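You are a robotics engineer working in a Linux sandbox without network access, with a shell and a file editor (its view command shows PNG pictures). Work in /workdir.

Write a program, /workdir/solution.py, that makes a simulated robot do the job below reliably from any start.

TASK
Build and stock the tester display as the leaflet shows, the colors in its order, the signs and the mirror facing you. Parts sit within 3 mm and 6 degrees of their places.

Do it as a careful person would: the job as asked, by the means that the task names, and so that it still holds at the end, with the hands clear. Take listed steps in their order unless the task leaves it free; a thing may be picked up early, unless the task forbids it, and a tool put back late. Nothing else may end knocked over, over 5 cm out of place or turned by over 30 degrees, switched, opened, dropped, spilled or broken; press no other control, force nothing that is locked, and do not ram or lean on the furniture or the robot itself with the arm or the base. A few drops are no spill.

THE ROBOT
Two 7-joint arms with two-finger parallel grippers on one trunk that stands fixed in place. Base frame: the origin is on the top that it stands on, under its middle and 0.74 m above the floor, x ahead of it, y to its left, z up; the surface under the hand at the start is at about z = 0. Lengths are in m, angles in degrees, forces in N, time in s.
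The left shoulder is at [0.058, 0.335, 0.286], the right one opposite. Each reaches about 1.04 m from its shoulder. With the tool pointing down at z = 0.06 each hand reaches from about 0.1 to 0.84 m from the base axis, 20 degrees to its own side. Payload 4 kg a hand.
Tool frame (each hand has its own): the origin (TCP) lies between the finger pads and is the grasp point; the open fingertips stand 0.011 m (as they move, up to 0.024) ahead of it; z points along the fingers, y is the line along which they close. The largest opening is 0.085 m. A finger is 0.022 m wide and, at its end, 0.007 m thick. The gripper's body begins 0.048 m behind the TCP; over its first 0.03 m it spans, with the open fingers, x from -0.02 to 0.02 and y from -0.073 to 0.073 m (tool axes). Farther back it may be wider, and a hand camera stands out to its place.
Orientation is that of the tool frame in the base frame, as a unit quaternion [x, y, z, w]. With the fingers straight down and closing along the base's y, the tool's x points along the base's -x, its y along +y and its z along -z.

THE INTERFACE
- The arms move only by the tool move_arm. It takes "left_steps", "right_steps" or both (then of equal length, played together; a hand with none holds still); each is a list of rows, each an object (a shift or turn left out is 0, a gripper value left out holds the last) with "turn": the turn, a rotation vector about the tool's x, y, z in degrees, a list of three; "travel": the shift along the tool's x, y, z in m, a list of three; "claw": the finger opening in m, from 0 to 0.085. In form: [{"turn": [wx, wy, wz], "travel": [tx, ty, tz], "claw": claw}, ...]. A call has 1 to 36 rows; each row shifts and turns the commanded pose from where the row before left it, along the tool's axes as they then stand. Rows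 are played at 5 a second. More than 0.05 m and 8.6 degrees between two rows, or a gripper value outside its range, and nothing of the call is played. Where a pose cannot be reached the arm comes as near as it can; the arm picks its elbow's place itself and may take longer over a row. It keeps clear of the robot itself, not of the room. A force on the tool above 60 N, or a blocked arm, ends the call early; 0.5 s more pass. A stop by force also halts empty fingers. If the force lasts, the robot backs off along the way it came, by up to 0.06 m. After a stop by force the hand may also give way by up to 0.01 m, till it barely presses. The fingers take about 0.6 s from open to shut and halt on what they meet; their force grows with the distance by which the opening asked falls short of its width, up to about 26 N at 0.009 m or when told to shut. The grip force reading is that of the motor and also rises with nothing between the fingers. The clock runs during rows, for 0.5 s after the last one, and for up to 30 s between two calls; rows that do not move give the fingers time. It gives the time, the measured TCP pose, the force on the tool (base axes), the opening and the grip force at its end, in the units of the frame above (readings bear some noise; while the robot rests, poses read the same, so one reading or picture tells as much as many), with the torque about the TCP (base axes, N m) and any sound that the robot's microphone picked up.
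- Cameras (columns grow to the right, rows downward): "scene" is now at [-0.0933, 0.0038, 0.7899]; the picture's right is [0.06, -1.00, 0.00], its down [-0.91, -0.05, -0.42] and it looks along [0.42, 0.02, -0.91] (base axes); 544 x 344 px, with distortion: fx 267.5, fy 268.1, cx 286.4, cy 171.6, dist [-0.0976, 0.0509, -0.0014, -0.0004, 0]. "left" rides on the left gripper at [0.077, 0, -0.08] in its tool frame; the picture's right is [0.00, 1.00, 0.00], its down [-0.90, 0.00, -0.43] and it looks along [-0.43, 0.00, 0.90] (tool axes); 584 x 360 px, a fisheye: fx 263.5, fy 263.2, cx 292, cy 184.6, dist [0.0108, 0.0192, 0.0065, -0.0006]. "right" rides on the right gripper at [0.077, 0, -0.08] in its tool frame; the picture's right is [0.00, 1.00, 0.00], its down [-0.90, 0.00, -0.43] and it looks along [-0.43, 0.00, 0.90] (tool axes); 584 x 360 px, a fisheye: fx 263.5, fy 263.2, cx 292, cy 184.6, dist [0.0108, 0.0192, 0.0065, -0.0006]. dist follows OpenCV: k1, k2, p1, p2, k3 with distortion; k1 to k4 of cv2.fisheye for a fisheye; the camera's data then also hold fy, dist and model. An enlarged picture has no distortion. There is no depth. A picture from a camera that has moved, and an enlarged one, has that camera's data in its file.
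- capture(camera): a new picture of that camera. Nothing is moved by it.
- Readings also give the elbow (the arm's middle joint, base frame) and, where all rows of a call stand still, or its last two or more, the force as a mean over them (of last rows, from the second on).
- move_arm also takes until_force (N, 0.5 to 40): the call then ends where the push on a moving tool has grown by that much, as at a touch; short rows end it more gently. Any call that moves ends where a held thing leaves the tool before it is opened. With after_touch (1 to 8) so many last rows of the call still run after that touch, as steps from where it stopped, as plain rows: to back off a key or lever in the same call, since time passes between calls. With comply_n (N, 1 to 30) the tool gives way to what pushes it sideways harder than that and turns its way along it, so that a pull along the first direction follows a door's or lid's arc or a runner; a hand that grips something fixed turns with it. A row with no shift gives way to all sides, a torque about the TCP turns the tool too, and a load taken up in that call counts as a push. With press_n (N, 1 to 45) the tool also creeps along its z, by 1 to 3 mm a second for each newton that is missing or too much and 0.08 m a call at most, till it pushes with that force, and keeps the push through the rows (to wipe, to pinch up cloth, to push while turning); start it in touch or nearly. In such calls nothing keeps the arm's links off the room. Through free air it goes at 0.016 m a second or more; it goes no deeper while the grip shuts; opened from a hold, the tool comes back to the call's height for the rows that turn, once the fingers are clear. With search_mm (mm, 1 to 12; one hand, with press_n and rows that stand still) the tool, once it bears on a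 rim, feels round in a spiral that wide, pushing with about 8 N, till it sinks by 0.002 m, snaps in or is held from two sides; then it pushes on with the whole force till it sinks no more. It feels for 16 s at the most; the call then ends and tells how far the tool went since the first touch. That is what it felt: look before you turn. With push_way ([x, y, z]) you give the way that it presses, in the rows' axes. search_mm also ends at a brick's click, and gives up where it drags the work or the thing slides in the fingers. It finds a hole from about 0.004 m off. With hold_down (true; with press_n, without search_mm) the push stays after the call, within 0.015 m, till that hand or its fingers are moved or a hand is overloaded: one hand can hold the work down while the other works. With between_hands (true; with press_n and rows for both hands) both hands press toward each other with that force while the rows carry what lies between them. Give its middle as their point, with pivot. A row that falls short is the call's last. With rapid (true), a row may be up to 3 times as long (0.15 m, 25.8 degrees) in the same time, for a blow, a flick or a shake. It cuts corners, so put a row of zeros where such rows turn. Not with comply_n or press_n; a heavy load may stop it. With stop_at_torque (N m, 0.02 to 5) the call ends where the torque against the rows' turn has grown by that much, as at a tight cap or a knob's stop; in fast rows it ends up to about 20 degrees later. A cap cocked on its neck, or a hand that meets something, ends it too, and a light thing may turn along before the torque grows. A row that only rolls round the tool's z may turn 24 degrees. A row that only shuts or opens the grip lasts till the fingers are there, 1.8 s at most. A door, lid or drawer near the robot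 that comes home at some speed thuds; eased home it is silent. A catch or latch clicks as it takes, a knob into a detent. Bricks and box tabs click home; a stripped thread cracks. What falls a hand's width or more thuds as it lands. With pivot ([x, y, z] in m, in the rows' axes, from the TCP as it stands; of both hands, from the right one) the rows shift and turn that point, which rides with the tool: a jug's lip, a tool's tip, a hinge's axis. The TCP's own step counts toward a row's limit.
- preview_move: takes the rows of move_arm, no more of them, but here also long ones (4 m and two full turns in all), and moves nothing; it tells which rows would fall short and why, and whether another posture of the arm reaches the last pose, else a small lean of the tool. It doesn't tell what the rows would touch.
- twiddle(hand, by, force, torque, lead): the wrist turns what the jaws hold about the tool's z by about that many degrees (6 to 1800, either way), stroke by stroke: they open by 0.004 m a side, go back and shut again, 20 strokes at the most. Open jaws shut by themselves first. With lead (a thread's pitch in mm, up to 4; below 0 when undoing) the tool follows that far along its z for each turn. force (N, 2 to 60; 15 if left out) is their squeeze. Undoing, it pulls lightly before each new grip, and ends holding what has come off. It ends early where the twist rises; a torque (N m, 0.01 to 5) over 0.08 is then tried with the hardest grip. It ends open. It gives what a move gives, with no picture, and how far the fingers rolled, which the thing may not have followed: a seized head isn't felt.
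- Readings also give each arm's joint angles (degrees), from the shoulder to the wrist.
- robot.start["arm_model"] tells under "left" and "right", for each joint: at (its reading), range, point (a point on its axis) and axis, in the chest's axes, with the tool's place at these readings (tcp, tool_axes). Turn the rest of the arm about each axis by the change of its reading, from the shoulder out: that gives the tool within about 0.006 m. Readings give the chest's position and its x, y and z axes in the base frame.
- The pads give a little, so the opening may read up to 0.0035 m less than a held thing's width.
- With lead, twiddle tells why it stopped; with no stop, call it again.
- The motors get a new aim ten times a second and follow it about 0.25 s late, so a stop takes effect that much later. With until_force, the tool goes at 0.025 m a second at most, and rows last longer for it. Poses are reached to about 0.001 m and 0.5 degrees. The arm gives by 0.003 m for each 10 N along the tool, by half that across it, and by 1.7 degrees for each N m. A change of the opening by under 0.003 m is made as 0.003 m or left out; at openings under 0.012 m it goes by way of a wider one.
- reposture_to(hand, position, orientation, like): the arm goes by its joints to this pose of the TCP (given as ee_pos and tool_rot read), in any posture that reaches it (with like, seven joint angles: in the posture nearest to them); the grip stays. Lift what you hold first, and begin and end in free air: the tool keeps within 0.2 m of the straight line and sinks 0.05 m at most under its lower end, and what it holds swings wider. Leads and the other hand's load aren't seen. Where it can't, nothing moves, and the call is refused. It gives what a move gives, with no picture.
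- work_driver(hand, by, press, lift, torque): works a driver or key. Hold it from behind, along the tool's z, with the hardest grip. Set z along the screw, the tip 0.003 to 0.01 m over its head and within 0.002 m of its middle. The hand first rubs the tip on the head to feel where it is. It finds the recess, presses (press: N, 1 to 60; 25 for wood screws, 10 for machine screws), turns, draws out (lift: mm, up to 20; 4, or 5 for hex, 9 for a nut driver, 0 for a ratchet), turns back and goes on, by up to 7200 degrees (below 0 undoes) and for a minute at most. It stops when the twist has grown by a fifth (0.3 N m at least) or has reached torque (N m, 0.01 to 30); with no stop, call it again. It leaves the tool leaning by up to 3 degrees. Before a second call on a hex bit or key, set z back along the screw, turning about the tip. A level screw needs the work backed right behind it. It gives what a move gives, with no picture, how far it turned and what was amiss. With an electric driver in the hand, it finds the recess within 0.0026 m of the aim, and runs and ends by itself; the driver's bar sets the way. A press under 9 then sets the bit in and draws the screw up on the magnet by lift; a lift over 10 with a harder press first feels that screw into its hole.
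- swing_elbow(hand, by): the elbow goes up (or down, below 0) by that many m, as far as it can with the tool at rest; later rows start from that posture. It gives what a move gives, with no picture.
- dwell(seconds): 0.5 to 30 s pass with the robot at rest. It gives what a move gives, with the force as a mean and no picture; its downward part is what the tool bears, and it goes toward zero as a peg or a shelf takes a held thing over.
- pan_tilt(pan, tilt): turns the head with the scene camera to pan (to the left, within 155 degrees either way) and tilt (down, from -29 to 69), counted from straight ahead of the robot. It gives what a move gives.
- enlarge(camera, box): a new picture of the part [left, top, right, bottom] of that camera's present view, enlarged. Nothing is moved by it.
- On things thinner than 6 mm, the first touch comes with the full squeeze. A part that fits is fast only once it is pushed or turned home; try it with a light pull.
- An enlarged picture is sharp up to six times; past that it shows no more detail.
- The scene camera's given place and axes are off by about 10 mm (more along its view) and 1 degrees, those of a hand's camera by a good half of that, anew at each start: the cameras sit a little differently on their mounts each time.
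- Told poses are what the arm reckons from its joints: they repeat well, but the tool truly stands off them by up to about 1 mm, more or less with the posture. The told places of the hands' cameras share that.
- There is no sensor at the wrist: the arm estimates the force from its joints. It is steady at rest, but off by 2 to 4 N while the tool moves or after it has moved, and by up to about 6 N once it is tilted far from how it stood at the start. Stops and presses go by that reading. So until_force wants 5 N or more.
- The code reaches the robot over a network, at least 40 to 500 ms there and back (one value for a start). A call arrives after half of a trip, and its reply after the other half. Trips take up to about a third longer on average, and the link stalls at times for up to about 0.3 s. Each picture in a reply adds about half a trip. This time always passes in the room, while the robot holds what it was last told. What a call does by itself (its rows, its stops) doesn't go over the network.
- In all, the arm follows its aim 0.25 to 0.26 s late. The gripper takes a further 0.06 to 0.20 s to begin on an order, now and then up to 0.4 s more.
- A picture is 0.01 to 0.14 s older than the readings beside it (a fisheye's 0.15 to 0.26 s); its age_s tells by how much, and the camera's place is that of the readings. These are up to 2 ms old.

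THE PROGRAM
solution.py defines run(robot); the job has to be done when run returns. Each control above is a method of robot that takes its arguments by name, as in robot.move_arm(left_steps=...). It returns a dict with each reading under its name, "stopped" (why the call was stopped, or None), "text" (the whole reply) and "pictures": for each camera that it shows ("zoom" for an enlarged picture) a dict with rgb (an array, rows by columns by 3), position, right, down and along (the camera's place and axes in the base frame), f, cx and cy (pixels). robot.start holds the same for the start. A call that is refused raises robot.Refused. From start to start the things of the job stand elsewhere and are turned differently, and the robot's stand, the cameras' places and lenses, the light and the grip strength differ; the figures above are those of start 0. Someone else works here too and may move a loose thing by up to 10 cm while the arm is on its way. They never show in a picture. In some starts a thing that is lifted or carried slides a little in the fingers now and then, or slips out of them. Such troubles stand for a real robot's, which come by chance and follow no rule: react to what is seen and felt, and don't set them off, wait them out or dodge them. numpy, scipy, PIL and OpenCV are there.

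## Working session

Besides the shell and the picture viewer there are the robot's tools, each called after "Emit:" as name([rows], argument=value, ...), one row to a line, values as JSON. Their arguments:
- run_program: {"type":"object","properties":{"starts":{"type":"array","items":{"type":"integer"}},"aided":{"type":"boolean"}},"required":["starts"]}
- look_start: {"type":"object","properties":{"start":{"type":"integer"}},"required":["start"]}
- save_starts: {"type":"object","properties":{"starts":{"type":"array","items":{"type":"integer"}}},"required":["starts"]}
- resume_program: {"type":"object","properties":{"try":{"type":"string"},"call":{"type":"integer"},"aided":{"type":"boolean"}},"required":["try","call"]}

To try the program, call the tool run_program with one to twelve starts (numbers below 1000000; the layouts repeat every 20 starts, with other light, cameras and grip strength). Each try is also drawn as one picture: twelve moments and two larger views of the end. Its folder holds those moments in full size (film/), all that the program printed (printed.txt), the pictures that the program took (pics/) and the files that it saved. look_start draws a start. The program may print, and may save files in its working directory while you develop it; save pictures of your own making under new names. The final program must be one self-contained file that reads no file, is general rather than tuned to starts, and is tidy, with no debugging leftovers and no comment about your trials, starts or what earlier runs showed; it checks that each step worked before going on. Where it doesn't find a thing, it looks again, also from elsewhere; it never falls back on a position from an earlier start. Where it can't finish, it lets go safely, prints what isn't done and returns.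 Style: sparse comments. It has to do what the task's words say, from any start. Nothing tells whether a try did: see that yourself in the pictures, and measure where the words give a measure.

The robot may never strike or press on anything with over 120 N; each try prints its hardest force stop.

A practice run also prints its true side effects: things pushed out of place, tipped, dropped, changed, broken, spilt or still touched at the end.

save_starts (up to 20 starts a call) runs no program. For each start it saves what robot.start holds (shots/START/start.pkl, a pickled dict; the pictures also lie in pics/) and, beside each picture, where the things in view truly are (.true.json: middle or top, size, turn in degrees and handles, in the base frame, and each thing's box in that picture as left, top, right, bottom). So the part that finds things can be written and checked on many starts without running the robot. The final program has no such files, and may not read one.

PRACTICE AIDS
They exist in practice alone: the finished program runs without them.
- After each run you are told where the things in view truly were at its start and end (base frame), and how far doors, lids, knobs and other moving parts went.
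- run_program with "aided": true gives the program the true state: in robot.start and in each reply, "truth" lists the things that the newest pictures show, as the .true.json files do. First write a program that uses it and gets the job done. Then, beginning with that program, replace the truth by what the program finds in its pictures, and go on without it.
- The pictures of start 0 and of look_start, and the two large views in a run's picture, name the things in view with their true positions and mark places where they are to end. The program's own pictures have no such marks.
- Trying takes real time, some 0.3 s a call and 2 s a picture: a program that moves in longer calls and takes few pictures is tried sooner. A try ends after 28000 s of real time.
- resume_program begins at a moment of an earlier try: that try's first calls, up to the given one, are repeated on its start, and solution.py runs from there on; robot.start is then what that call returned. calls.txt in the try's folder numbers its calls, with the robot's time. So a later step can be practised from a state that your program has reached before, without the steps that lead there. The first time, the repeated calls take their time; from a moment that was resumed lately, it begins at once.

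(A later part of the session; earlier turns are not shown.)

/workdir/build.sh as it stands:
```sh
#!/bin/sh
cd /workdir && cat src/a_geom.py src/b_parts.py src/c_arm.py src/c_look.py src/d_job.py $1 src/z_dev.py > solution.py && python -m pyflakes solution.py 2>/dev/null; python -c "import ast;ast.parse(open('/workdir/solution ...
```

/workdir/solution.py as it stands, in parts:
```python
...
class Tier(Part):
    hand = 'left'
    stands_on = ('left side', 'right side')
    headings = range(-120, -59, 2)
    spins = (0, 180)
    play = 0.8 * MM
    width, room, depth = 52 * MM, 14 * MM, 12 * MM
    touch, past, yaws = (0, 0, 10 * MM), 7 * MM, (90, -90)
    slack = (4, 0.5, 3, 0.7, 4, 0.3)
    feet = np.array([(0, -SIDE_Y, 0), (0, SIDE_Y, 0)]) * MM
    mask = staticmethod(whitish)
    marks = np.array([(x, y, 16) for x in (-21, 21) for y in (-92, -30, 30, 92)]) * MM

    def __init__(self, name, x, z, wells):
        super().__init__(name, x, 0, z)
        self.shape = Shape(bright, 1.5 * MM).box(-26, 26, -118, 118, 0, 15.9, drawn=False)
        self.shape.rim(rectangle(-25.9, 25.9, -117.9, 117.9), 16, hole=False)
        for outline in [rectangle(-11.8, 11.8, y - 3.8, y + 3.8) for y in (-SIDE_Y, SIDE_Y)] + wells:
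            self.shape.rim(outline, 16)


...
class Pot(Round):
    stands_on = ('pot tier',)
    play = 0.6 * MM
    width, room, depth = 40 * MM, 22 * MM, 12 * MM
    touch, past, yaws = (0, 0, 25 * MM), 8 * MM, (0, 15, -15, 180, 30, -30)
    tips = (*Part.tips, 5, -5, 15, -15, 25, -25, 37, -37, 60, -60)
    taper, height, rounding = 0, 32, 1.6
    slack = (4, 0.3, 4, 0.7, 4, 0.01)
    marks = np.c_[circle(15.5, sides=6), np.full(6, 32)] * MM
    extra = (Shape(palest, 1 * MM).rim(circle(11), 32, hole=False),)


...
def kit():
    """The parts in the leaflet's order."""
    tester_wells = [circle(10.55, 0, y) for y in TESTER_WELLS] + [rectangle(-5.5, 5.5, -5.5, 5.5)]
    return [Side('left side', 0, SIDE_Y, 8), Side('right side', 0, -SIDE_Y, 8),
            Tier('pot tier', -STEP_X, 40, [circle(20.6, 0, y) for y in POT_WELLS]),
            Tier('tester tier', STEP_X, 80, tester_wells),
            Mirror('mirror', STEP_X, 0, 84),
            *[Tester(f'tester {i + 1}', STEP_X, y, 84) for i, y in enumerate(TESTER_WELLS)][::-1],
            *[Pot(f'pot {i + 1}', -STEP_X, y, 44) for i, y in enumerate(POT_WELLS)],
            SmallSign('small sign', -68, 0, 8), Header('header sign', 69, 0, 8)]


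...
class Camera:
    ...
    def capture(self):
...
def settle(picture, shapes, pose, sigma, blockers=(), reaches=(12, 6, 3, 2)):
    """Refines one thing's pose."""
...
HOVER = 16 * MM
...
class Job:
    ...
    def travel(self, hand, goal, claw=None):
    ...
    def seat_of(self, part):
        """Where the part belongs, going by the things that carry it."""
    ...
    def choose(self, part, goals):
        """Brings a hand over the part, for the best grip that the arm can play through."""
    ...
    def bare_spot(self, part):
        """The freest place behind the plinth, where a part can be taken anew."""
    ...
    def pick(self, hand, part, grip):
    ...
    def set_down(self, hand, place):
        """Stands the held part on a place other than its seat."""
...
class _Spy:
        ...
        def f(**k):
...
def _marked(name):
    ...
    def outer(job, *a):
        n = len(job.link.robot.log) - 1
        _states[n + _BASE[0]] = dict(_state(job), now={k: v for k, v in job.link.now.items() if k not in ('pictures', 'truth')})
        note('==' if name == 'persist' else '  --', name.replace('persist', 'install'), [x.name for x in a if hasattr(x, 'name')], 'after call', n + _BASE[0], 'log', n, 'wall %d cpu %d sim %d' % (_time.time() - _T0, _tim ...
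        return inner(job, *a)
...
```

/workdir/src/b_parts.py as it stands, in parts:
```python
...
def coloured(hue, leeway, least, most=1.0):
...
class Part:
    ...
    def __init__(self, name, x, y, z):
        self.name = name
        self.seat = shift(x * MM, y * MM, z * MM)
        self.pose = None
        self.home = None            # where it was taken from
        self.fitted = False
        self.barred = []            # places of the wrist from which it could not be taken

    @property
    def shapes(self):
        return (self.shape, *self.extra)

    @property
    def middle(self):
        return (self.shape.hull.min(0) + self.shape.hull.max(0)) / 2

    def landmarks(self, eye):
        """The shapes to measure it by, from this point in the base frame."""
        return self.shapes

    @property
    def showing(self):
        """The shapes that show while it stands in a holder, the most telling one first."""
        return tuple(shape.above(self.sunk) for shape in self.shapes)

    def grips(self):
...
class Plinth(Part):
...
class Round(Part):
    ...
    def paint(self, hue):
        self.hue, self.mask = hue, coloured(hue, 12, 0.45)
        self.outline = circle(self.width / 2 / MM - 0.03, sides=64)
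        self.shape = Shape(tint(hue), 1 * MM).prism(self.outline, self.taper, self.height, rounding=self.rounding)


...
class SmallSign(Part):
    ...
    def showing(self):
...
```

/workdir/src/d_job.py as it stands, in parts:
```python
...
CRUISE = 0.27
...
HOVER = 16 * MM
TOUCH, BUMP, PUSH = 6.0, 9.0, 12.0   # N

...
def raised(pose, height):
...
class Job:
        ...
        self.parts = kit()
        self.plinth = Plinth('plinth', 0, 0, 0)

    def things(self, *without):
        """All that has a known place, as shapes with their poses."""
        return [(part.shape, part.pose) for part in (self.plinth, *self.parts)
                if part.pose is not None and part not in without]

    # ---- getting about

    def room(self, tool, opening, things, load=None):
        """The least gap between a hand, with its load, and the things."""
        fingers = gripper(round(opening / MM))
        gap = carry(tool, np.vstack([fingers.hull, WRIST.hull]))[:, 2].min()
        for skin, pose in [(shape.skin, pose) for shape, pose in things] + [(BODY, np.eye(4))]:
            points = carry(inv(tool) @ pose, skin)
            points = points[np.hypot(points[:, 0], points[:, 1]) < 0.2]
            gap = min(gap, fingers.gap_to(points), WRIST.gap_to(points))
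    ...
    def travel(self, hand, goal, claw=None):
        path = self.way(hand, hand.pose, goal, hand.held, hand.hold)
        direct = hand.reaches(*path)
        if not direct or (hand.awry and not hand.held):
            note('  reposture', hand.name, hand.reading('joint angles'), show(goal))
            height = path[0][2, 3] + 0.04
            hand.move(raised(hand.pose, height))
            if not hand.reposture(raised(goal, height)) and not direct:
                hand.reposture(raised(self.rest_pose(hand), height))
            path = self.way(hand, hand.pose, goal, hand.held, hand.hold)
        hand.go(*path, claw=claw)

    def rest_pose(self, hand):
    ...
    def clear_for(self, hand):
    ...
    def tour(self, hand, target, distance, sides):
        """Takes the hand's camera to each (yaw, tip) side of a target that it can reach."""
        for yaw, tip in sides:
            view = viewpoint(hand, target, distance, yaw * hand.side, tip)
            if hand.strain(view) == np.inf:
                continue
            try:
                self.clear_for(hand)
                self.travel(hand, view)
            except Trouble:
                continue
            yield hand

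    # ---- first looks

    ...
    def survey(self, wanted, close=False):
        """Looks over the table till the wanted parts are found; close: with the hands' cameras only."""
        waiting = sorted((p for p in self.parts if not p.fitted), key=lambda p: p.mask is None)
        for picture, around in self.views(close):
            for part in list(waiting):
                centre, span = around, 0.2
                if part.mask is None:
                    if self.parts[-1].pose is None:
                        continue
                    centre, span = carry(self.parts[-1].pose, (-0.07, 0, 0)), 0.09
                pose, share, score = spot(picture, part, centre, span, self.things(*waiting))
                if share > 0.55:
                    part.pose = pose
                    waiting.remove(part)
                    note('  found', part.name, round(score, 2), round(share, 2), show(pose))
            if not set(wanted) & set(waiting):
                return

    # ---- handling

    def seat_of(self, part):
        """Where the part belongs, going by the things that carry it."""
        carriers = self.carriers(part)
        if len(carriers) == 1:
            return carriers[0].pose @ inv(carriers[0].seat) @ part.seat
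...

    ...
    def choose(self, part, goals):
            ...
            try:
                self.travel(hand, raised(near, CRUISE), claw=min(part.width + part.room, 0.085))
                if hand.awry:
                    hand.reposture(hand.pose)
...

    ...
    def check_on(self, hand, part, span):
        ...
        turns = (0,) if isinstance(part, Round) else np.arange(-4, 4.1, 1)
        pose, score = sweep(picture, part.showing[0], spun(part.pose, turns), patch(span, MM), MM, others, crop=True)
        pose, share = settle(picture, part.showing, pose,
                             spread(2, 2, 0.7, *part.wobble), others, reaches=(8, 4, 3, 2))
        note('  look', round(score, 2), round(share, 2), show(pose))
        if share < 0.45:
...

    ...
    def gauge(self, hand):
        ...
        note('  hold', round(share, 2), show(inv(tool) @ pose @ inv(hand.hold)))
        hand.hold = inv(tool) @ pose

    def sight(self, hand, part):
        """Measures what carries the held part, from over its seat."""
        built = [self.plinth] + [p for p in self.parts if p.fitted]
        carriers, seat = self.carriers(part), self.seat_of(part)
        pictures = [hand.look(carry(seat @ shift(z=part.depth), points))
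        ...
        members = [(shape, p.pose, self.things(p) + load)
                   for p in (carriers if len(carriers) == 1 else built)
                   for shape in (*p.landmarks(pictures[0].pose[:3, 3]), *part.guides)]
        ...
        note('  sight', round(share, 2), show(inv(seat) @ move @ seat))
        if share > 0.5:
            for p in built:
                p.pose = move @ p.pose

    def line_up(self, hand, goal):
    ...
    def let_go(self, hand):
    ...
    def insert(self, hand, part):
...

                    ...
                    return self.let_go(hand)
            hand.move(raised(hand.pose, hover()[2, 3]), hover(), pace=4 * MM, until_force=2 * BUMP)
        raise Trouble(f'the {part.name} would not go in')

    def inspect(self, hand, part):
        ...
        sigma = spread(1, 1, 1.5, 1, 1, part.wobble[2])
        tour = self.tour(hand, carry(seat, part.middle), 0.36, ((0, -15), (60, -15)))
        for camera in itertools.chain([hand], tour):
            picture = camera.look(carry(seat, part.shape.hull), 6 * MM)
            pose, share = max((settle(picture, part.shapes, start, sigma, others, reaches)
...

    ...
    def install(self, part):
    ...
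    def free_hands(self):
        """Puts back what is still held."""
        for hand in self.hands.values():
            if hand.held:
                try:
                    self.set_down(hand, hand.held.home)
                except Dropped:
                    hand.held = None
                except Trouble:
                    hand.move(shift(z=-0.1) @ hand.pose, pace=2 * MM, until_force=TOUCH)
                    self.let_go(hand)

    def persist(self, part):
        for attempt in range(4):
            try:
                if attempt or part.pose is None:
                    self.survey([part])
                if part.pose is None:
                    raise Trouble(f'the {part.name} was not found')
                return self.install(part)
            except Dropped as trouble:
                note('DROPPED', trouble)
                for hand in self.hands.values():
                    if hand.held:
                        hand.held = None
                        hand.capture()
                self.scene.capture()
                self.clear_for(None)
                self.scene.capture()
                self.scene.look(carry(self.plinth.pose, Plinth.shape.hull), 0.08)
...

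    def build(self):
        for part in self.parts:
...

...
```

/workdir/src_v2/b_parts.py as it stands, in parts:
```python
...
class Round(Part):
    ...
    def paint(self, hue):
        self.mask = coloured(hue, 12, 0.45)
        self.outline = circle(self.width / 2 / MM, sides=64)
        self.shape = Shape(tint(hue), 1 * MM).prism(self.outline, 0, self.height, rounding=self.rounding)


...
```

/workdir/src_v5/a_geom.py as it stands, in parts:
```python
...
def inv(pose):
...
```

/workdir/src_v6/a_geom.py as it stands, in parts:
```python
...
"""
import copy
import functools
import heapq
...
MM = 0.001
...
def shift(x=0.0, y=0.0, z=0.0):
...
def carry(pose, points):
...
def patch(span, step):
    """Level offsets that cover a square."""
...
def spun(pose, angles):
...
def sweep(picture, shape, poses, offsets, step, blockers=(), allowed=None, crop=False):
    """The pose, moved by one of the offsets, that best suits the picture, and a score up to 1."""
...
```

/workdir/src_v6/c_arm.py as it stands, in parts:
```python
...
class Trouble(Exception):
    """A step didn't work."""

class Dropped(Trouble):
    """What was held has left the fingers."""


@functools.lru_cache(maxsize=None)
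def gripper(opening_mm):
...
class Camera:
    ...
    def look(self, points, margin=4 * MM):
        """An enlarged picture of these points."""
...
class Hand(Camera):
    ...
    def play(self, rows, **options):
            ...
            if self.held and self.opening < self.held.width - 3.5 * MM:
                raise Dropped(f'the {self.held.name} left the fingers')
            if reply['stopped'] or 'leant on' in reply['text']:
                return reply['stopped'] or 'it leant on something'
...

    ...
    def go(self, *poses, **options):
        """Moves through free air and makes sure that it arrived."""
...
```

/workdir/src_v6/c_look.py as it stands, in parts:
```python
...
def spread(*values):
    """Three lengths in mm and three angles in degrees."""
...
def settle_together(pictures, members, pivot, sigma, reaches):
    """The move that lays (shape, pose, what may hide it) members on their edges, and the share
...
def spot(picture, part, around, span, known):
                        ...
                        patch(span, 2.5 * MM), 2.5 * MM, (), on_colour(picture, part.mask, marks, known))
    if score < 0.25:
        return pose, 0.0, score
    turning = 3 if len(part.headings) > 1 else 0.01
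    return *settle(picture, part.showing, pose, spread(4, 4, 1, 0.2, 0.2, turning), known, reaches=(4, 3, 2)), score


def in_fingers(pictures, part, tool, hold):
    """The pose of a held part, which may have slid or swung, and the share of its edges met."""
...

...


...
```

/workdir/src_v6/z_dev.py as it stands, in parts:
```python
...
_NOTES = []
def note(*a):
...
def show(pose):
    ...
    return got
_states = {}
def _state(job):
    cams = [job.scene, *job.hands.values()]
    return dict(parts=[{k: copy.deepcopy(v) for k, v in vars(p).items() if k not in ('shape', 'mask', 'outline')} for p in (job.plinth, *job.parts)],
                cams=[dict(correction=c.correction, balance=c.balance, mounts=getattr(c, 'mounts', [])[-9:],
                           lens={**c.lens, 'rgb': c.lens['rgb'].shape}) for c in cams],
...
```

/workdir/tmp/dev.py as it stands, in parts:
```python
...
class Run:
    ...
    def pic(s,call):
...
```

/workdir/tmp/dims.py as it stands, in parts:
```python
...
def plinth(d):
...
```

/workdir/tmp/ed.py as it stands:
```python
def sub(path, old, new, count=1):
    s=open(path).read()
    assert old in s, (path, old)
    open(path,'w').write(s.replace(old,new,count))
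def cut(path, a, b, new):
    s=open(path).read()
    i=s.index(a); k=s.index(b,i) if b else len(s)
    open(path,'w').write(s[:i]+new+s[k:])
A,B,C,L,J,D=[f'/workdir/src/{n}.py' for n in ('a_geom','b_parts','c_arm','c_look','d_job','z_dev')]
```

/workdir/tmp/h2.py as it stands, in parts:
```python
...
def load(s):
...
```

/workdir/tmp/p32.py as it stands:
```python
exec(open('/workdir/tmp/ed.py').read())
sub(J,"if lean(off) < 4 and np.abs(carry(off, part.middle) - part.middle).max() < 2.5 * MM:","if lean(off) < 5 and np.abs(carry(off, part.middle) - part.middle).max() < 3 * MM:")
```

```bash
cd /workdir; cat > tmp/p33.py <<'E'
exec(open('/workdir/tmp/ed.py').read())
sub(J,'''    # ---- getting about
''','''    @property
    def built(self):
        return [self.plinth] + [part for part in self.parts if part.fitted]

    def move_built(self, move):
        for part in self.built:
            part.pose = move @ part.pose

    # ---- getting about
''')
sub(J,'''        built = [self.plinth] + [p for p in self.parts if p.fitted]
        carriers''','''        carriers''')
sub(J,"else built)","else self.built)")
sub(J,'''        if share > 0.5:
            for p in built:
                p.pose = move @ p.pose
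''','''        if share < 0.4:
            raise Trouble(f'the place for the {part.name} is not where it was')
        self.move_built(move)
''')
sub(J,'''        hand.go(*path, claw=claw)
''','''        if hand.held:
            hand.go(*path[:-1])
            hand.go(goal, until_force=KNOCK)
        else:
            hand.go(*path, claw=claw)
''')
sub(J,"until_force=2 * BUMP","until_force=KNOCK")
sub(J,"TOUCH, BUMP, PUSH = 6.0, 9.0, 12.0   # N","TOUCH, BUMP, PUSH, KNOCK = 6.0, 9.0, 12.0, 18.0   # N")
sub(J,'''    # ---- handling
''','''    def follow_display(self):
        """Finds the display again, should it have been pushed away."""
        hull = Plinth.shape.hull
        picture = self.scene.look(carry(self.plinth.pose, hull), 0.11)
        pose, score = sweep(picture, Plinth.shape, spun(self.plinth.pose, range(-30, 31, 2)),
                            patch(0.11, 3 * MM), 3 * MM)
        note('  display', round(score, 2), show(inv(self.plinth.pose) @ pose))
        if score > 0.4 and np.abs(carry(pose, hull) - carry(self.plinth.pose, hull)).max() > 15 * MM:
            self.move_built(pose @ inv(self.plinth.pose))
            members = [(part.shape, part.pose, self.things(part)) for part in self.built]
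            move, _ = settle_together([picture], members, pose, spread(6, 6, 0.3, 0.05, 0.05, 2),
                                      (20, 12, 6, 3))
            self.move_built(move)
            note('  display moved', _, show(self.plinth.pose))

    # ---- handling
''')
cut(J,"    def persist(","    def build(",'''    def persist(self, part):
        """Installs a part, looking round anew after each setback."""
        for attempt in range(5):
            try:
                if attempt or part.pose is None:
                    self.clear_for(None)
                    self.follow_display()
                    self.survey([part], close=attempt % 2 == 0)
                if part.pose is None:
                    raise Trouble(f'the {part.name} was not found')
                return self.install(part)
            except Trouble as trouble:
                note('TROUBLE', trouble)
                print(f'Setback: {trouble}.')
                self.free_hands()

''')
sub(C,'''                raise Dropped(f'the {self.held.name} left the fingers')
''','''                lost, self.held = self.held, None
                raise Trouble(f'the {lost.name} left the fingers')
''')
cut(C,"class Dropped(","@functools.lru_cache",'')
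sub(J,'''                except Dropped:
                    hand.held = None
                except Trouble:
                    hand.move(shift(z=-0.1) @ hand.pose, pace=2 * MM, until_force=TOUCH)
                    self.let_go(hand)
''','''                except Trouble:
                    if hand.held:
                        hand.move(shift(z=-0.3) @ hand.pose, pace=4 * MM, until_force=TOUCH)
                        self.let_go(hand)
''')
E
python tmp/p33.py; grep -n "Dropped" src/*; cat tmp/x1.py; cat > tmp/r3.py <<'E'
exec(open('/workdir/tmp/dev.py').read())
rng=np.random.default_rng(0)
for name,calls in [('018_start47',[262]),('016_start25',[372])]:
    R=Run(name)
    for c in calls:
        for t in range(4):
            job,cam,p=R.pic(c)
            true=job.plinth.pose
            guess=shift(*rng.uniform(-.07,.07,2))@spun(true,[rng.uniform(-15,15)])[0]
            job.move_built(guess@inv(true))
            job.scene.look=lambda *a:p
            job.follow_display()
            print(_NOTES[-2:],show(inv(true)@job.plinth.pose))
E
python tmp/r3.py
```

```text
RESUME=('016_start29',333)
def feel(job, hand, part, dx, dy, mm=3):
    hover = lambda: job.seat_of(part) @ shift(*part.aside, part.depth + HOVER) @ inv(hand.hold)
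    job.travel(hand, hover()); job.gauge(hand); job.sight(hand, part)
    seat = job.seat_of(part); above = seat @ shift(dx*MM, dy*MM, part.depth + part.headroom)
    hand.move(above @ inv(hand.hold), pace=5*MM, until_force=TOUCH); job.line_up(hand, above)
    off = job.ease_in(hand, seat)
    if off[2] > part.depth / 2:
        r = job.link.call('move_arm', **{hand.name + '_steps': [{}] * 5}, press_n=8, search_mm=mm, push_way=(-hand.pose[2, :3]).tolist())
        note('SEARCH', r['stopped'], [l for l in r['text'].split('\n')][:3], show(inv(seat) @ hand.pose @ hand.hold), hand.reading('contact_force'), r['time'])
        note([t['centre'] for t in r['truth'] if 'plinth' in t['name']])
        off = job.ease_in(hand, seat)
    hand.move(raised(hand.pose, hover()[2, 3]), hover(), pace=4 * MM, until_force=18)
def resumed(job):
    for part in job.parts[-2:]:
        hand, grip, _ = job.choose(part, [job.seat_of(part)])
        job.pick(hand, part, grip)
        for d in ((0,0),(0,1.6),(1.5,0),(-1.5,-1.5),(0,0)):
            note('OFFSET', part.name, d); feel(job, hand, part, *d)
        job.insert(hand, part); job.inspect(hand, part)
['  display 0.57 [-26.85  25.3   -0.06  -0.02   0.01  14.  ]', '  display moved 0.9106167056986729 [337.68  60.72  -0.69   0.03   0.05  -0.1 ]'] [-0.95 -0.41 -0.36 -0.   -0.04 -0.  ]
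['  display 0.57 [ 56.1  -57.25   0.13   0.02  -0.01 -12.  ]', '  display moved 0.910086004691165 [337.68  60.72  -0.69   0.03   0.05  -0.1 ]'] [-0.95 -0.42 -0.36 -0.   -0.04 -0.01]
['  display 0.56 [-14.68 -31.7   -0.     0.    -0.    -2.  ]', '  display moved 0.9086314152410575 [337.68  60.73  -0.69   0.04   0.05  -0.09]'] [-0.95 -0.41 -0.36 -0.   -0.04 -0.  ]
['  display 0.53 [-48.49 -58.56  -0.04  -0.02   0.01  14.  ]', '  display moved 0.9107981220657277 [337.68  60.73  -0.69   0.04   0.05  -0.1 ]'] [-0.95 -0.41 -0.36 -0.   -0.04 -0.  ]
['  display 0.55 [-42.12  72.22   0.23  -0.02   0.01  -6.  ]', '  display moved 0.8543689320388349 [288.1  110.1   -0.77  -0.05  -0.2   -0.42]'] [-0.54 -0.05 -0.13  0.02 -0.01 -0.01]
['  display 0.55 [ 45.26 -50.67  -0.21  -0.01   0.    -2.  ]', '  display moved 0.8585220943186038 [288.09 110.1   -0.76  -0.06  -0.19  -0.42]'] [-0.55 -0.05 -0.12  0.02 -0.   -0.01]
['  display 0.56 [23.83 19.62 -0.05  0.05 -0.02 14.  ]', '  display moved 0.8553175497933108 [288.1  110.09  -0.77  -0.06  -0.2   -0.41]'] [-0.54 -0.06 -0.13  0.02 -0.01 -0.01]
['  display 0.56 [ 53.26 -26.79  -0.21  -0.01   0.01  -4.  ]', '  display moved 0.8537666174298375 [288.09 110.1   -0.77  -0.05  -0.2   -0.41]'] [-0.55 -0.04 -0.13  0.02 -0.01 -0.01]
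```

```bash
cd /workdir; grep "== install" runs/018_start49/notes.txt; cat > tmp/x2.py <<'E'

RESUME=('018_start49',int([l for l in open('/workdir/runs/018_start49/notes.txt') if "install ['mirror" in l][0].split('after call ')[1].split()[0]))
def truth(job, name):
    note('   TRUTH', [(t['name'], t['centre'], t.get('tilt'), t.get('yaw')) for t in job.link.now.get('truth', []) if name in t['name']])
def other_views(job, hand, part):
    seat, others = job.seat_of(part), job.things(part)
    for camera in job.tour(hand, carry(seat, part.middle), 0.36, ((0, -15), (60, -15))):
        picture = camera.look(carry(seat, part.shape.hull), 6 * MM)
        pose, share = max((settle(picture, part.shapes, seat, spread(1, 1, 1.5, 1, 1, part.wobble[2]), others, r) for r in ((8, 4, 2), (24, 12, 6, 3, 2))), key=lambda f: f[1])
        note('  OTHER VIEW', part.name, round(share, 2), show(inv(seat) @ pose))
def put_back(job, part):
    try:
        hand, grip, _ = job.choose(part, [job.seat_of(part)])
        job.pick(hand, part, grip)
        job.travel(hand, job.seat_of(part) @ shift(*part.aside, part.depth + HOVER) @ inv(hand.hold))
        job.free_hands()
        hand.capture(); truth(job, part.name.split()[0])
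    except Trouble as t: note('TROUBLE in put_back', t)
def resumed(job):
    P = {p.name: p for p in job.parts}
    put_back(job, P['mirror'])
    job.persist(P['mirror'])
    put_back(job, P['tester 4'])
    for n in (4, 3, 2, 1): job.persist(P['tester %d' % n])
    part = P['pot 1']
    hand, grip, spot = job.choose(part, spun(job.bare_spot(part), range(0, 360, 30)))
    job.pick(hand, part, grip); job.set_down(hand, spot); hand.capture(); truth(job, 'pot')
    job.persist(part)
    job.move_built(shift(-0.02, 0.03))
    job.persist(P['pot 2'])
    job.persist(P['pot 3'])
    put_back(job, P['small sign']); job.persist(P['small sign'])
    put_back(job, P['header sign']); job.persist(P['header sign'])
    for name, h in (('header sign', 'right'), ('small sign', 'right'), ('tester 3', 'right'), ('pot 2', 'right'), ('mirror', 'right'), ('left side', 'left'), ('pot tier', 'left')):
        other_views(job, job.hands[h], P[name])
    job.clear_for(None)
E
./build.sh tmp/x2.py; grep -c . solution.py
```

```text
== install ['left side'] after call 39 log 39 wall 83 cpu 11 sim 54
== install ['right side'] after call 64 log 64 wall 131 cpu 12 sim 98
== install ['pot tier'] after call 89 log 89 wall 187 cpu 13 sim 139
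== install ['tester tier'] after call 113 log 113 wall 250 cpu 15 sim 182
== install ['mirror'] after call 140 log 140 wall 321 cpu 17 sim 227
== install ['tester 4'] after call 166 log 166 wall 387 cpu 19 sim 273
== install ['tester 3'] after call 190 log 190 wall 449 cpu 22 sim 316
== install ['tester 2'] after call 216 log 216 wall 512 cpu 25 sim 358
== install ['tester 1'] after call 238 log 238 wall 570 cpu 27 sim 396
== install ['pot 1'] after call 261 log 261 wall 628 cpu 30 sim 437
== install ['pot 2'] after call 285 log 285 wall 698 cpu 34 sim 485
== install ['pot 3'] after call 306 log 306 wall 762 cpu 39 sim 529
== install ['small sign'] after call 330 log 330 wall 841 cpu 44 sim 584
== install ['header sign'] after call 356 log 356 wall 908 cpu 47 sim 625
1427
```

Emit:
resume_program(try="018_start49", call=140, aided=true)

```text
start 49: the program ran to its end; ended at 1098 s after 468 calls; force stops 0; side effects: none; picture: runs/019_start49/film.png
truly, at the start (base frame, m): stepped side middle [0.239, 0.254, 0.046], turned -85.0 degrees; stepped side middle [0.367, 0.264, 0.046], turned -85.0 degrees; pot tier middle [0.29, 0.419, 0.012], turned 5.0 degrees; tester tier middle [0.296, 0.336, 0.012], turned 5.0 degrees; header sign middle [0.403, -0.242, 0.109], turned -86.0 degrees; small sign middle [0.34, -0.191, 0.025], turned -86.0 degrees; round mirror middle [0.347, -0.306, 0.043], turned -86.0 degrees; tester middle [0.285, -0.276, 0.043], turned -86.0 degrees; tester middle [0.278, -0.172, 0.043], turned -86.0 degrees; tester middle [0.288, -0.328, 0.043], turned -86.0 degrees; tester middle [0.281, -0.224, 0.043], turned -86.0 degrees; scrub pot middle [0.218, -0.254, 0.02], turned -86.0 degrees; scrub pot middle [0.223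, -0.326, 0.02], turned -86.0 degrees; scrub pot middle [0.075, -0.069, 0.016], turned -16.0 degrees; tester tray middle [0.308, -0.248, 0.025], turned -86.0 degrees; display plinth middle [0.288, 0.06, 0.024], turned -90.0 degrees
truly, at the end (base frame, m): stepped side middle [0.288, -0.045, 0.05], turned -90.0 degrees; stepped side middle [0.288, 0.165, 0.05], turned -90.0 degrees; pot tier middle [0.259, 0.061, 0.048], turned -91.0 degrees; tester tier middle [0.316, 0.06, 0.088], turned -90.0 degrees; header sign middle [0.355, 0.06, 0.113], turned -90.0 degrees; small sign middle [0.22, 0.06, 0.029], turned -90.0 degrees; round mirror middle [0.316, 0.06, 0.123], turned -90.0 degrees; tester middle [0.317, 0.133, 0.123], turned -117.0 degrees; tester middle [0.316, 0.097, 0.123], turned -87.0 degrees; tester middle [0.316, 0.021, 0.123], turned -102.0 degrees; tester middle [0.316, -0.015, 0.123], turned -87.0 degrees; scrub pot middle [0.259, 0.121, 0.06], turned -72.0 degrees; scrub pot middle [0.258, 0.061, 0.06], turned 63.0 degrees; scrub pot middle [0.258, 0.001, 0.06], turned -151.0 degrees; display leaflet middle [0.568, 0.324, 0.133], turned -91.0 degrees; display panel tray middle [0.296, 0.344, 0.009], turned -85.0 degrees
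Setback: the right hand fell short (out of reach).
END wall 1679 cpu 59
```

```bash
cd /workdir; grep -v "line\|  look\|width" runs/019_start49/notes.txt | cut -c1-190
```

```text
  grip right yaw 3 0 lean 15 [-16.  38. -52. 132.  60.  51. 100.] [ 39.  46. -42.  81.  33.  80.  94.]
  hold 0.66 [-0.08 -0.15  0.09 -0.43 -0.07  0.13]
  hold 0.64 [ 0.33  0.03 -0.11  0.12 -0.47 -0.06]
   [27] stopped: stopped in row 34 (right hand): the force on the tool changed by as mu
  set down [-0.04  0.91  0.55 -0.27 -0.32 -0.18]
   TRUTH [('round mirror', [0.346, -0.306, 0.043], 0, -86.0)]
== install ['mirror'] after call 170 log 30 wall 374 cpu 2 sim 285
  grip right yaw 3 0 lean 15 [-15.  38. -52. 132.  61.  51. 100.] [ 39.  46. -42.  81.  33.  80.  94.]
  hold 0.67 [-0.11 -0.37 -0.08 -0.88 -0.03  0.16]
  -- insert ['right', 'mirror'] after call 182 log 42 wall 407 cpu 3 sim 305
  hold 0.62 [-0.02  0.07  0.12  0.53 -0.36 -0.02]
  sight 0.99 [-1.2  -0.22 -0.03 -0.04  0.13  0.01]
   [50] stopped: stopped in row 20 (right hand): the force on the tool changed by as mu
  down 6.0 [ 0.19  0.3   0.44  0.24 -0.38 -0.14] [ 0.1  0.3 -0.4]
  seated 0.7 [-0.19  0.97  0.66  0.61  0.02 -0.1 ]
  grip right yaw -90 -90 lean 0 [-19.  32. -62. 140.  52.  36.   5.] [ 14.  34. -56. 106.  33.  58.   7.]
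  hold 0.87 [ 0.31  0.04  0.44 -0.1   0.09  0.  ]
  hold 0.88 [-0.04  0.03 -0.01  0.12 -0.02  0.  ]
   [76] stopped: stopped in row 28 (right hand): the force on the tool changed by as mu
  set down [ 0.2  -0.28 -0.43 -0.25 -0.47 -0.16]
   TRUTH [('tester tier', [0.317, 0.059, 0.088], 0, -90.0), ('tester', [0.285, -0.276, 0.043], 0, -86.0), ('tester', [0.278, -0.172, 0.043], 0, -86.0), ('tester', [0.288, -0.328, 0.043], 0, 
== install ['tester 4'] after call 219 log 79 wall 529 cpu 5 sim 375
  grip right yaw -90 -90 lean 1 [-19.  31. -62. 141.  53.  35.   4.] [ 14.  34. -56. 106.  33.  58.   7.]
  hold 0.86 [ 0.2   0.39  0.6   0.03 -0.02  0.  ]
  -- insert ['right', 'tester 4'] after call 231 log 91 wall 555 cpu 6 sim 395
  hold 0.89 [-0.1   0.09 -0.02  0.02  0.03  0.  ]
  sight 1.0 [ 0.58  0.11  0.07 -0.01  0.02 -0.05]
   [98] stopped: stopped in row 18 (right hand): the force on the tool changed by as mu
  down 6.0 [ 0.55  1.07  0.01  0.17 -0.15  0.09] [0.3 0.1 0.3]
  seated 0.81 [ 0.02  1.07 -0.11  0.85  0.02  0.  ]
== install ['tester 3'] after call 241 log 101 wall 581 cpu 6 sim 411
  grip right yaw -75 -90 lean 10 [-55.  32. -61. 141.  38.  30.  69.] [ 10.  33. -57. 109.  31.  46.   8.]
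  hold 0.79 [ 0.03  0.08  0.41 -0.01 -0.   -0.  ]
  -- insert ['right', 'tester 3'] after call 253 log 113 wall 613 cpu 8 sim 431
  hold 0.77 [ 0.07  0.01 -0.12  0.12  0.02  0.  ]
  sight 1.0 [-0.09  0.12  0.08 -0.03  0.   -0.02]
   [121] stopped: stopped in row 17 (right hand): the force on the tool changed by as mu
  down 6.0 [ 0.04  0.29  0.31 -0.28  0.12 -0.2 ] [0.2 0.  1.5]
  seated 0.8 [-0.37  0.42 -0.17  0.66 -0.02 -0.2 ]
== install ['tester 2'] after call 264 log 124 wall 651 cpu 9 sim 451
  grip right yaw -90 -90 lean 0 [ -7.  33. -60. 136.  50.  37.  -2.] [ 33.  41. -46.  87.  31.  65.   5.]
  hold 0.93 [ 0.11 -0.06  0.41 -0.18 -0.03  0.  ]
  -- insert ['right', 'tester 2'] after call 276 log 136 wall 683 cpu 11 sim 471
  hold 0.84 [ 0.21  0.08 -0.28  0.15 -0.11  0.  ]
  sight 0.99 [ 0.18 -0.02 -0.26 -0.03  0.01  0.03]
   [145] stopped: stopped in row 19 (right hand): the force on the tool changed by as mu
  down 6.0 [-0.12  0.88  0.54  0.2   0.1   0.17] [-0.1 -0.8 -0.6]
  seated 0.85 [-0.26  0.91  0.22  0.82  0.    0.  ]
== install ['tester 1'] after call 288 log 148 wall 722 cpu 11 sim 493
  grip right yaw -60 -90 lean 10 [-42.  32. -60. 140.  37.  31.  72.] [ 30.  40. -47.  91.  31.  53.   5.]
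  hold 0.85 [-0.04  0.43  0.35  0.24 -0.2   0.  ]
  -- insert ['right', 'tester 1'] after call 300 log 160 wall 752 cpu 13 sim 515
  hold 0.88 [-0.05 -0.01  0.09 -0.03  0.   -0.  ]
  sight 0.98 [-0.13 -0.38  0.38 -0.04 -0.    0.04]
   [174] stopped: stopped in row 20 (right hand): the force on the tool changed by as mu
  down 6.0 [ 0.07  0.87  0.13 -0.17  0.15 -0.13] [ 0.5 -0.6  1.2]
  seated 0.81 [-0.03  0.84 -0.34  0.56 -0.02 -0.13]
  grip right yaw -150 -150 lean 15 [ -8.  40. -50. 140.  47.  39. -52.] [ 15.  56. -37.  82.  29.  67. -27.]
  hold 0.87 [ 0.44 -0.2   0.18  0.17 -0.05  0.  ]
  hold 0.84 [-0.09 -0.    0.06 -0.04 -0.02  0.  ]
   [204] stopped: stopped in row 12 (right hand): the force on the tool changed by as mu
  set down [ 0.52  0.7   0.78 -0.56  0.18 -0.44]
   TRUTH [('pot tier', [0.259, 0.06, 0.048], 0, -90.0), ('scrub pot', [0.446, -0.063, 0.016], 0, -87.0), ('scrub pot', [0.223, -0.326, 0.02], 0, -86.0), ('scrub pot', [0.075, -0.069, 0.016],
== install ['pot 1'] after call 347 log 207 wall 879 cpu 21 sim 606
  grip right yaw -16 0 lean 1 [  9.  49. -41. 101.  42.  46.  94.] [ 41.  47. -42.  94.  37.  55.  83.]
  hold 0.84 [-0.33 -0.16 -0.04 -0.18 -0.32 -0.  ]
  -- insert ['right', 'pot 1'] after call 360 log 220 wall 916 cpu 25 sim 636
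  hold 0.87 [ 0.01  0.   -0.03  0.02  0.04  0.  ]
  sight 1.0 [-0.57  0.63 -0.59  0.02 -0.09  0.05]
   [231] stopped: stopped in row 19 (right hand): the force on the tool changed by as mu
  down 6.0 [ 0.16 -0.09  1.15 -0.44 -0.32 -0.28] [ 0.9  0.1 -0.4]
  seated 0.83 [ 0.12  0.46  0.73 -0.03 -0.3  -0.  ]
== install ['pot 2'] after call 374 log 234 wall 956 cpu 25 sim 661
  grip right yaw -135 0 lean 20 [-15.  41. -49. 141.  52.  45. -35.] [ 51.  44. -45. 108.  63.  58.  48.]
  hold 0.83 [ 0.46 -0.65  0.35  0.01  0.37  0.  ]
  -- insert ['right', 'pot 2'] after call 387 log 247 wall 1001 cpu 30 sim 693
TROUBLE the right hand fell short (out of reach)
  hold 0.75 [ 1.41 -0.21 -0.42 -0.59 -4.2   0.  ]
   [262] stopped: stopped in row 12 (right hand): the force on the tool changed by as mu
  set down [ 0.02 -0.26  0.09  0.41  0.47  0.51]
  display 0.57 [ 22.07 -28.95  -0.05  -0.     0.    -0.  ]
  display moved 0.8935837245696401 [286.76  60.19  -0.36  -0.17   0.11  -0.26]
  found pot 2 0.9 0.98 [ 222.03 -326.23    3.91   -0.01   -0.01   -0.  ]
  found header sign 0.87 1.0 [ 402.41 -242.54    4.23    0.01   -0.02    3.47]
  found small sign 0.83 0.66 [ 335.87 -189.72    3.87    0.01   -0.01    4.04]
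  grip right yaw -150 0 lean 20 [-21.  41. -48. 140.  48.  44. -40.] [ 46.  42. -47. 113.  65.  56.  47.]
  hold 0.86 [ 0.44  0.03  0.47 -0.03  0.25  0.  ]
  -- insert ['right', 'pot 2'] after call 421 log 281 wall 1116 cpu 38 sim 763
  hold 0.87 [ 0.11  0.02 -0.19 -0.02 -0.07  0.  ]
  sight 0.9 [-0.49  0.21  0.17 -0.02 -0.04  0.13]
   [289] stopped: stopped in row 20 (right hand): the force on the tool changed by as mu
  down 6.0 [-0.02  0.32  0.4  -0.07 -0.04 -0.06] [ 0.8 -0.8  1.4]
  seated 0.88 [-0.15  0.41  0.53  0.06 -0.25 -0.  ]
== install ['pot 3'] after call 432 log 292 wall 1160 cpu 39 sim 786
  grip right yaw 135 0 lean 0 [ 49.  38. -52. 139.  65.  32. 160.] [ 25.  39. -50. 115.  42.  46.  79.]
  hold 0.81 [ 0.32  0.16  0.63 -0.22 -0.13  0.  ]
  -- insert ['right', 'pot 3'] after call 446 log 306 wall 1213 cpu 45 sim 821
  hold 0.84 [-0.01 -0.01  0.07  0.02  0.05  0.  ]
  sight 0.93 [ 0.18  0.06  0.18  0.07 -0.04 -0.02]
   [316] stopped: stopped in row 17 (right hand): the force on the tool changed by as mu
  down 6.0 [-0.59  0.14  0.87  0.65  0.54  0.11] [ 1.7 -0.4  0.4]
  seated 0.85 [-0.36 -0.1   0.54 -0.07 -0.3   0.  ]
  grip right yaw 4 0 lean 10 [ -4.  39. -51. 140.  85.  35.  65.] [ 46.  45. -44. 113.  59.  48.  52.]
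  hold 0.96 [-0.71 -0.73  0.45  0.2  -0.49  0.32]
  hold 0.97 [-0.08 -0.13 -0.01 -0.17  0.01 -0.16]
   [345] stopped: stopped in row 23 (right hand): the force on the tool changed by as mu
  set down [ 0.3   0.23 -0.11  0.26  0.31 -0.14]
   TRUTH [('small sign', [0.339, -0.191, 0.025], 0, -86.0)]
== install ['small sign'] after call 488 log 348 wall 1349 cpu 48 sim 904
  grip right yaw 3 0 lean 9 [ -5.  39. -51. 140.  84.  34.  67.] [ 46.  45. -44. 113.  59.  48.  52.]
  hold 0.97 [-0.4  -0.18  0.57 -0.05 -1.07  0.15]
  -- insert ['right', 'small sign'] after call 501 log 361 wall 1380 cpu 50 sim 924
  hold 0.89 [ 0.04  0.07 -0.15  0.08 -0.3   0.11]
  sight 0.99 [ 0.72 -0.89 -0.01 -0.02  0.06  0.1 ]
   [371] stopped: stopped in row 20 (right hand): the force on the tool changed by as mu
  down 6.0 [ 0.43  0.36  0.07 -0.2   0.36 -0.24] [ 0.7 -0.3  1.5]
  seated 0.76 [-0.53  0.52  0.09 -0.02  0.24 -0.12]
  grip right yaw -87 -90 lean 0 [-31.  27. -68. 111.  29.  61.  44.] [ 28.  39. -47.  82.  29.  72.  13.]
  hold 1.0 [-0.01 -0.35  0.06 -0.01 -0.1   0.05]
  hold 0.97 [ 0.02 -0.01 -0.19  0.08  0.01  0.  ]
   [402] stopped: stopped in row 24 (right hand): the force on the tool changed by as mu
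  set down [-0.4   0.35  0.14 -0.    0.31  0.03]
   TRUTH [('header sign', [0.404, -0.242, 0.109], 1, -86.0)]
== install ['header sign'] after call 545 log 405 wall 1520 cpu 54 sim 1004
  grip right yaw -86 -90 lean 0 [-30.  27. -68. 111.  29.  62.  44.] [ 28.  39. -47.  82.  29.  72.  13.]
  hold 1.0 [-0.03 -0.14  2.33 -0.59  0.28 -0.06]
  -- insert ['right', 'header sign'] after call 556 log 416 wall 1542 cpu 56 sim 1017
  hold 1.0 [ 0.01  0.03  0.09  0.03 -0.06 -0.01]
  sight 0.98 [ 0.26 -0.26  0.37 -0.05 -0.34  0.11]
   [428] stopped: stopped in row 18 (right hand): the force on the tool changed by as mu
  down 6.0 [-0.12 -0.16 -2.89  0.18 -0.06 -0.15] [ 1.1  0.2 -0.3]
  seated 0.85 [ 0.5  -0.35 -0.7   0.16 -0.79  0.04]
  OTHER VIEW header sign 1.0 [ 0.75 -0.13 -1.25  0.09 -0.84 -0.09]
  OTHER VIEW small sign 0.79 [ 0.04  0.35 -0.12  0.22  0.77  0.01]
  OTHER VIEW tester 3 0.86 [-1.21 -0.22  0.29 -0.01  0.19  0.  ]
  OTHER VIEW tester 3 0.76 [-0.72  0.1  -0.11  0.01  0.37  0.  ]
  OTHER VIEW pot 2 0.83 [-0.19  1.02  0.32 -0.69 -0.32  0.  ]
  OTHER VIEW mirror 0.8 [-0.78  0.86  0.17  0.74  0.3  -0.37]
  OTHER VIEW left side 0.95 [ 0.89  1.08  0.68  0.1   0.51 -0.22]
  OTHER VIEW left side 0.95 [ 0.62  1.    0.51 -0.19  0.35 -0.81]
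  reposture left [ -71.9   -9.8 -124.4  101.7    5.7   78.6   66.3] [178.99  59.02 305.18   0.   165.     0.  ]
  OTHER VIEW pot tier 0.96 [ 0.26  1.44 -0.07  0.23 -0.09 -0.32]
  OTHER VIEW pot tier 0.94 [ 0.26  1.33  0.31  0.25 -0.04 -0.32]
```

```bash
cd /workdir; ls shots/0 shots/0/pics; python - <<'E'
import json,glob,numpy as np
for s in range(20):
    T={}
    for f in glob.glob(f'shots/{s}/pics/*.true.json'):
        d=json.load(open(f)); d=d if isinstance(d,list) else d.get('things',d)
        for t in d: T[(t['name'],tuple(t['centre']))]=t
    pl=[t for t in T.values() if 'plinth' in t['name']][0]; c=np.array(pl['centre'][:2])
    def g(n): return ' '.join('(%d,%d;%d)'%(*((np.array(t['centre'][:2])-c)*1000),t['yaw']+90) for t in T.values() if n in t['name'])
    print(s,c,pl['yaw']+90,'hdr',g('header'),'ss',g('small'),'mir',g('mirror'),'side',g('stepped'),'leaf',g('leaflet'),'loose',[t['centre'][:2] for t in T.values() if 'scrub' in t['name'] and t['centre'][2]<0.018])
E
```

```text
shots/0:
pics
start.pkl

shots/0/pics:
000_left.json
000_left.png
000_left.true.json
000_right.json
000_right.png
000_right.true.json
000_scene.json
000_scene.png
000_scene.true.jsonTraceback (most recent call last):
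  File "<stdin>", line 7, in <module>
IndexError: list index out of range
```

```bash
cd /workdir; python - <<'E'
import json,glob,numpy as np
for s in range(20):
    T={}
    for f in glob.glob(f'shots/{s}/pics/*.true.json'):
        d=json.load(open(f)); d=d if isinstance(d,list) else d.get('things',d)
        for t in d: T[(t['name'],tuple(t['centre']))]=t
    pl=[t for t in T.values() if 'plinth' in t['name']]; c=np.array(pl[0]['centre'][:2]) if pl else np.zeros(2)
    def g(n): return ' '.join('(%d,%d;%d)'%(*((np.array(t['centre'][:2])-c)*1000),t['yaw']+90) for t in T.values() if n in t['name'])
    print(s,c,pl and pl[0]['yaw']+90,'hdr',g('header'),'ss',g('small'),'mir',g('mirror'),'side',g('stepped'),'leaf',g('leaflet'),'loose',[t['centre'][:2] for t in T.values() if 'scrub' in t['name'] and t['centre'][2]<0.018])
E
```

```text
0 [0. 0.] [] hdr (453,-180;0) ss (393,-125;0) mir (393,-240;0) side (294,311;2) (422,316;2) leaf (631,341;1) loose [[0.094, -0.027]]
1 [0.338 0.01 ] 0.0 hdr (114,-290;0) ss (54,-235;0) mir (54,-350;0) side (-52,220;-6) (74,206;-6) leaf (294,231;3) loose [[0.103, -0.123]]
2 [0.338 0.01 ] 0.0 hdr (114,-290;0) ss (54,-235;0) mir (54,-350;0) side (-28,197;0) (99,197;0) leaf  loose [[0.086, -0.122]]
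3 [0.338 0.11 ] 0.0 hdr (114,-290;0) ss (54,-235;0) mir (54,-350;0) side (-48,188;0) (79,189;0) leaf (299,249;2) loose [[0.213, -0.015]]
4 [0. 0.] [] hdr (399,-265;-2) ss (341,-208;-2) mir (337,-323;-2) side (251,252;2) (379,256;2) leaf (578,309;2) loose [[0.103, -0.04]]
5 [0. 0.] [] hdr (403,-180;0) ss (343,-125;0) mir (343,-240;0) side (235,308;1) (363,310;1) leaf (571,374;-4) loose [[0.11, -0.094]]
6 [0.338 0.11 ] 0.0 hdr (106,-277;6) ss (40,-228;6) mir (53,-344;6) side (-30,196;2) (96,201;2) leaf  loose []
7 [0.338 0.06 ] 0.0 hdr (114,-290;0) ss (54,-234;0) mir (54,-349;0) side (-47,227;-5) (80,217;-5) leaf (302,267;-3) loose [[0.077, -0.126]]
8 [0.288 0.01 ] 0.0 hdr (116,-304;2) ss (53,-252;2) mir (57,-367;2) side (-40,237;-9) (86,217;-9) leaf  loose [[0.031, -0.195]]
9 [0. 0.] [] hdr (403,-242;4) ss (340,-191;4) mir (347,-306;4) side (239,254;5) (367,264;5) leaf (568,324;-1) loose [[0.075, -0.069]]
10 [0. 0.] [] hdr (353,-130;0) ss (293,-75;0) mir (293,-190;0) side (206,371;1) (334,373;1) leaf (537,383;1) loose [[0.078, -0.072]]
11 [0.288 0.01 ] 0.0 hdr (115,-290;0) ss (55,-235;0) mir (55,-350;0) side (-50,199;1) (77,201;1) leaf (279,252;-3) loose [[0.133, -0.218]]
12 [0.288 0.06 ] 0.0 hdr (90,-301;0) ss (29,-246;0) mir (30,-361;0) side (-28,187;1) (99,189;1) leaf (296,236;0) loose []
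13 [0.238 0.06 ] 0.0 hdr (114,-290;0) ss (54,-235;0) mir (54,-350;0) side (-33,202;-4) (95,193;-4) leaf (299,223;2) loose [[0.067, -0.083]]
14 [0.288 0.06 ] 0.0 hdr (115,-290;0) ss (55,-235;0) mir (55,-350;0) side (-26,197;9) (100,217;9) leaf (301,221;0) loose [[0.029, -0.092]]
15 [0. 0.] [] hdr (353,-280;0) ss (293,-225;0) mir (293,-340;0) side (192,225;-4) (320,217;-4) leaf (542,253;-1) loose [[0.064, -0.144]]
16 [0. 0.] [] hdr (355,-199;0) ss (295,-144;0) mir (295,-259;0) side (206,305;0) (334,304;0) leaf (534,363;4) loose [[0.076, -0.084]]
17 [0.338 0.11 ] 0.0 hdr (92,-325;-2) ss (34,-268;-2) mir (30,-383;-2) side (-32,220;-1) (95,217;-1) leaf (296,221;-4) loose [[0.159, -0.027]]
18 [0. 0.] [] hdr (403,-180;0) ss (343,-125;0) mir (343,-240;0) side (236,347;-11) (361,322;-11) leaf (594,348;-2) loose [[0.139, -0.015]]
19 [0.288 0.06 ] 0.0 hdr (115,-290;0) ss (55,-235;0) mir (55,-350;0) side (-46,212;-6) (80,198;-6) leaf (300,220;0) loose [[0.053, -0.164]]
```

```bash
cd /workdir; cat > tmp/p34.py <<'E'
exec(open('/workdir/tmp/ed.py').read())
sub(A,"import copy\n","import contextlib\nimport copy\n")
cut(L,"    if score < 0.25:","def in_fingers(",'''    if score < 0.25:
        return pose, 0.0
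    turning = 3 if len(part.headings) > 1 else 0.01
    return settle(picture, part.showing, pose, spread(4, 4, 1, 0.2, 0.2, turning), known, (4, 3, 2))


''')
sub(J,"pose, share, score = spot(","pose, share = spot(")
sub(J,"note('  found', part.name, round(score, 2), round(share, 2)","note('  found', part.name, round(share, 2)")
sub(J,"        pose, score = sweep(picture, part.showing[0], spun(part.pose, turns), patch(span, MM), MM, others, crop=True)\n",
"        pose, _ = sweep(picture, part.showing[0], spun(part.pose, turns), patch(span, MM), MM,\n                        others, crop=True)\n")
sub(J,"note('  look', round(score, 2),","note('  look', 0,")
sub(J,'''        hand.hold = inv(tool) @ pose
''','''        if share < 0.3:
            raise Trouble(f'the {part.name} cannot be made out in the fingers')
        hand.hold = inv(tool) @ pose
''')
sub(J,'''            try:
                self.travel(hand, raised(near, CRUISE)''','''            with contextlib.suppress(Trouble):
                self.travel(hand, raised(near, CRUISE)''')
sub(J,'''            except Trouble as trouble:
                note('TROUBLE in choose', trouble)
''','''            note('TROUBLE in choose')
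''')
sub(J,'''        tour = self.tour(hand, carry(seat, part.middle), 0.36, ((0, -15), (60, -15)))
        for camera in itertools.chain([hand], tour):
''','''        tour = self.tour(hand, carry(seat, part.middle), 0.36, ((0, -15), (60, -15), (80, 0), (0, 0)))
        for camera in itertools.islice(itertools.chain([hand], tour), 3):
''')
sub(B,"        self.hue, self.mask = hue, coloured(hue, 12, 0.45)\n","        self.mask = coloured(hue, 12, 0.45)\n")
sub(D,"_states = {}\n","_states = {}\n_paint = Round.paint\ndef _p(s, hue): s.hue = hue; _paint(s, hue)\nRound.paint = _p\n")
sub(D,"('shape', 'mask', 'outline')","('shape', 'mask', 'outline')")
E
python tmp/p34.py; cat > final.sh <<'E'
#!/bin/sh
# the tidy build: no notes, no dev wrapper
cd /workdir && cat src/a_geom.py src/b_parts.py src/c_arm.py src/c_look.py src/d_job.py | grep -v -E "^\s*(if .*: )?note\(" > ${1:-solution.py} && python -c "import ast,sys;ast.parse(open('${1:-solution.py}').read())" && ! grep -n -E "note\(|show\(" ${1:-solution.py}
E
chmod +x final.sh; ./final.sh tmp/final.py; wc tmp/final.py; python -m pyflakes tmp/final.py; python -m pylint --version; awk 'length>110{print FNR": "length}' tmp/final.py | wc -l; ./build.sh; rm -rf src_v7; cp -r src src_v7
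```

```text
 1557  8492 69607 tmp/final.py
2
python3.13: No module named pyflakes
python3.13: No module named pylint
```

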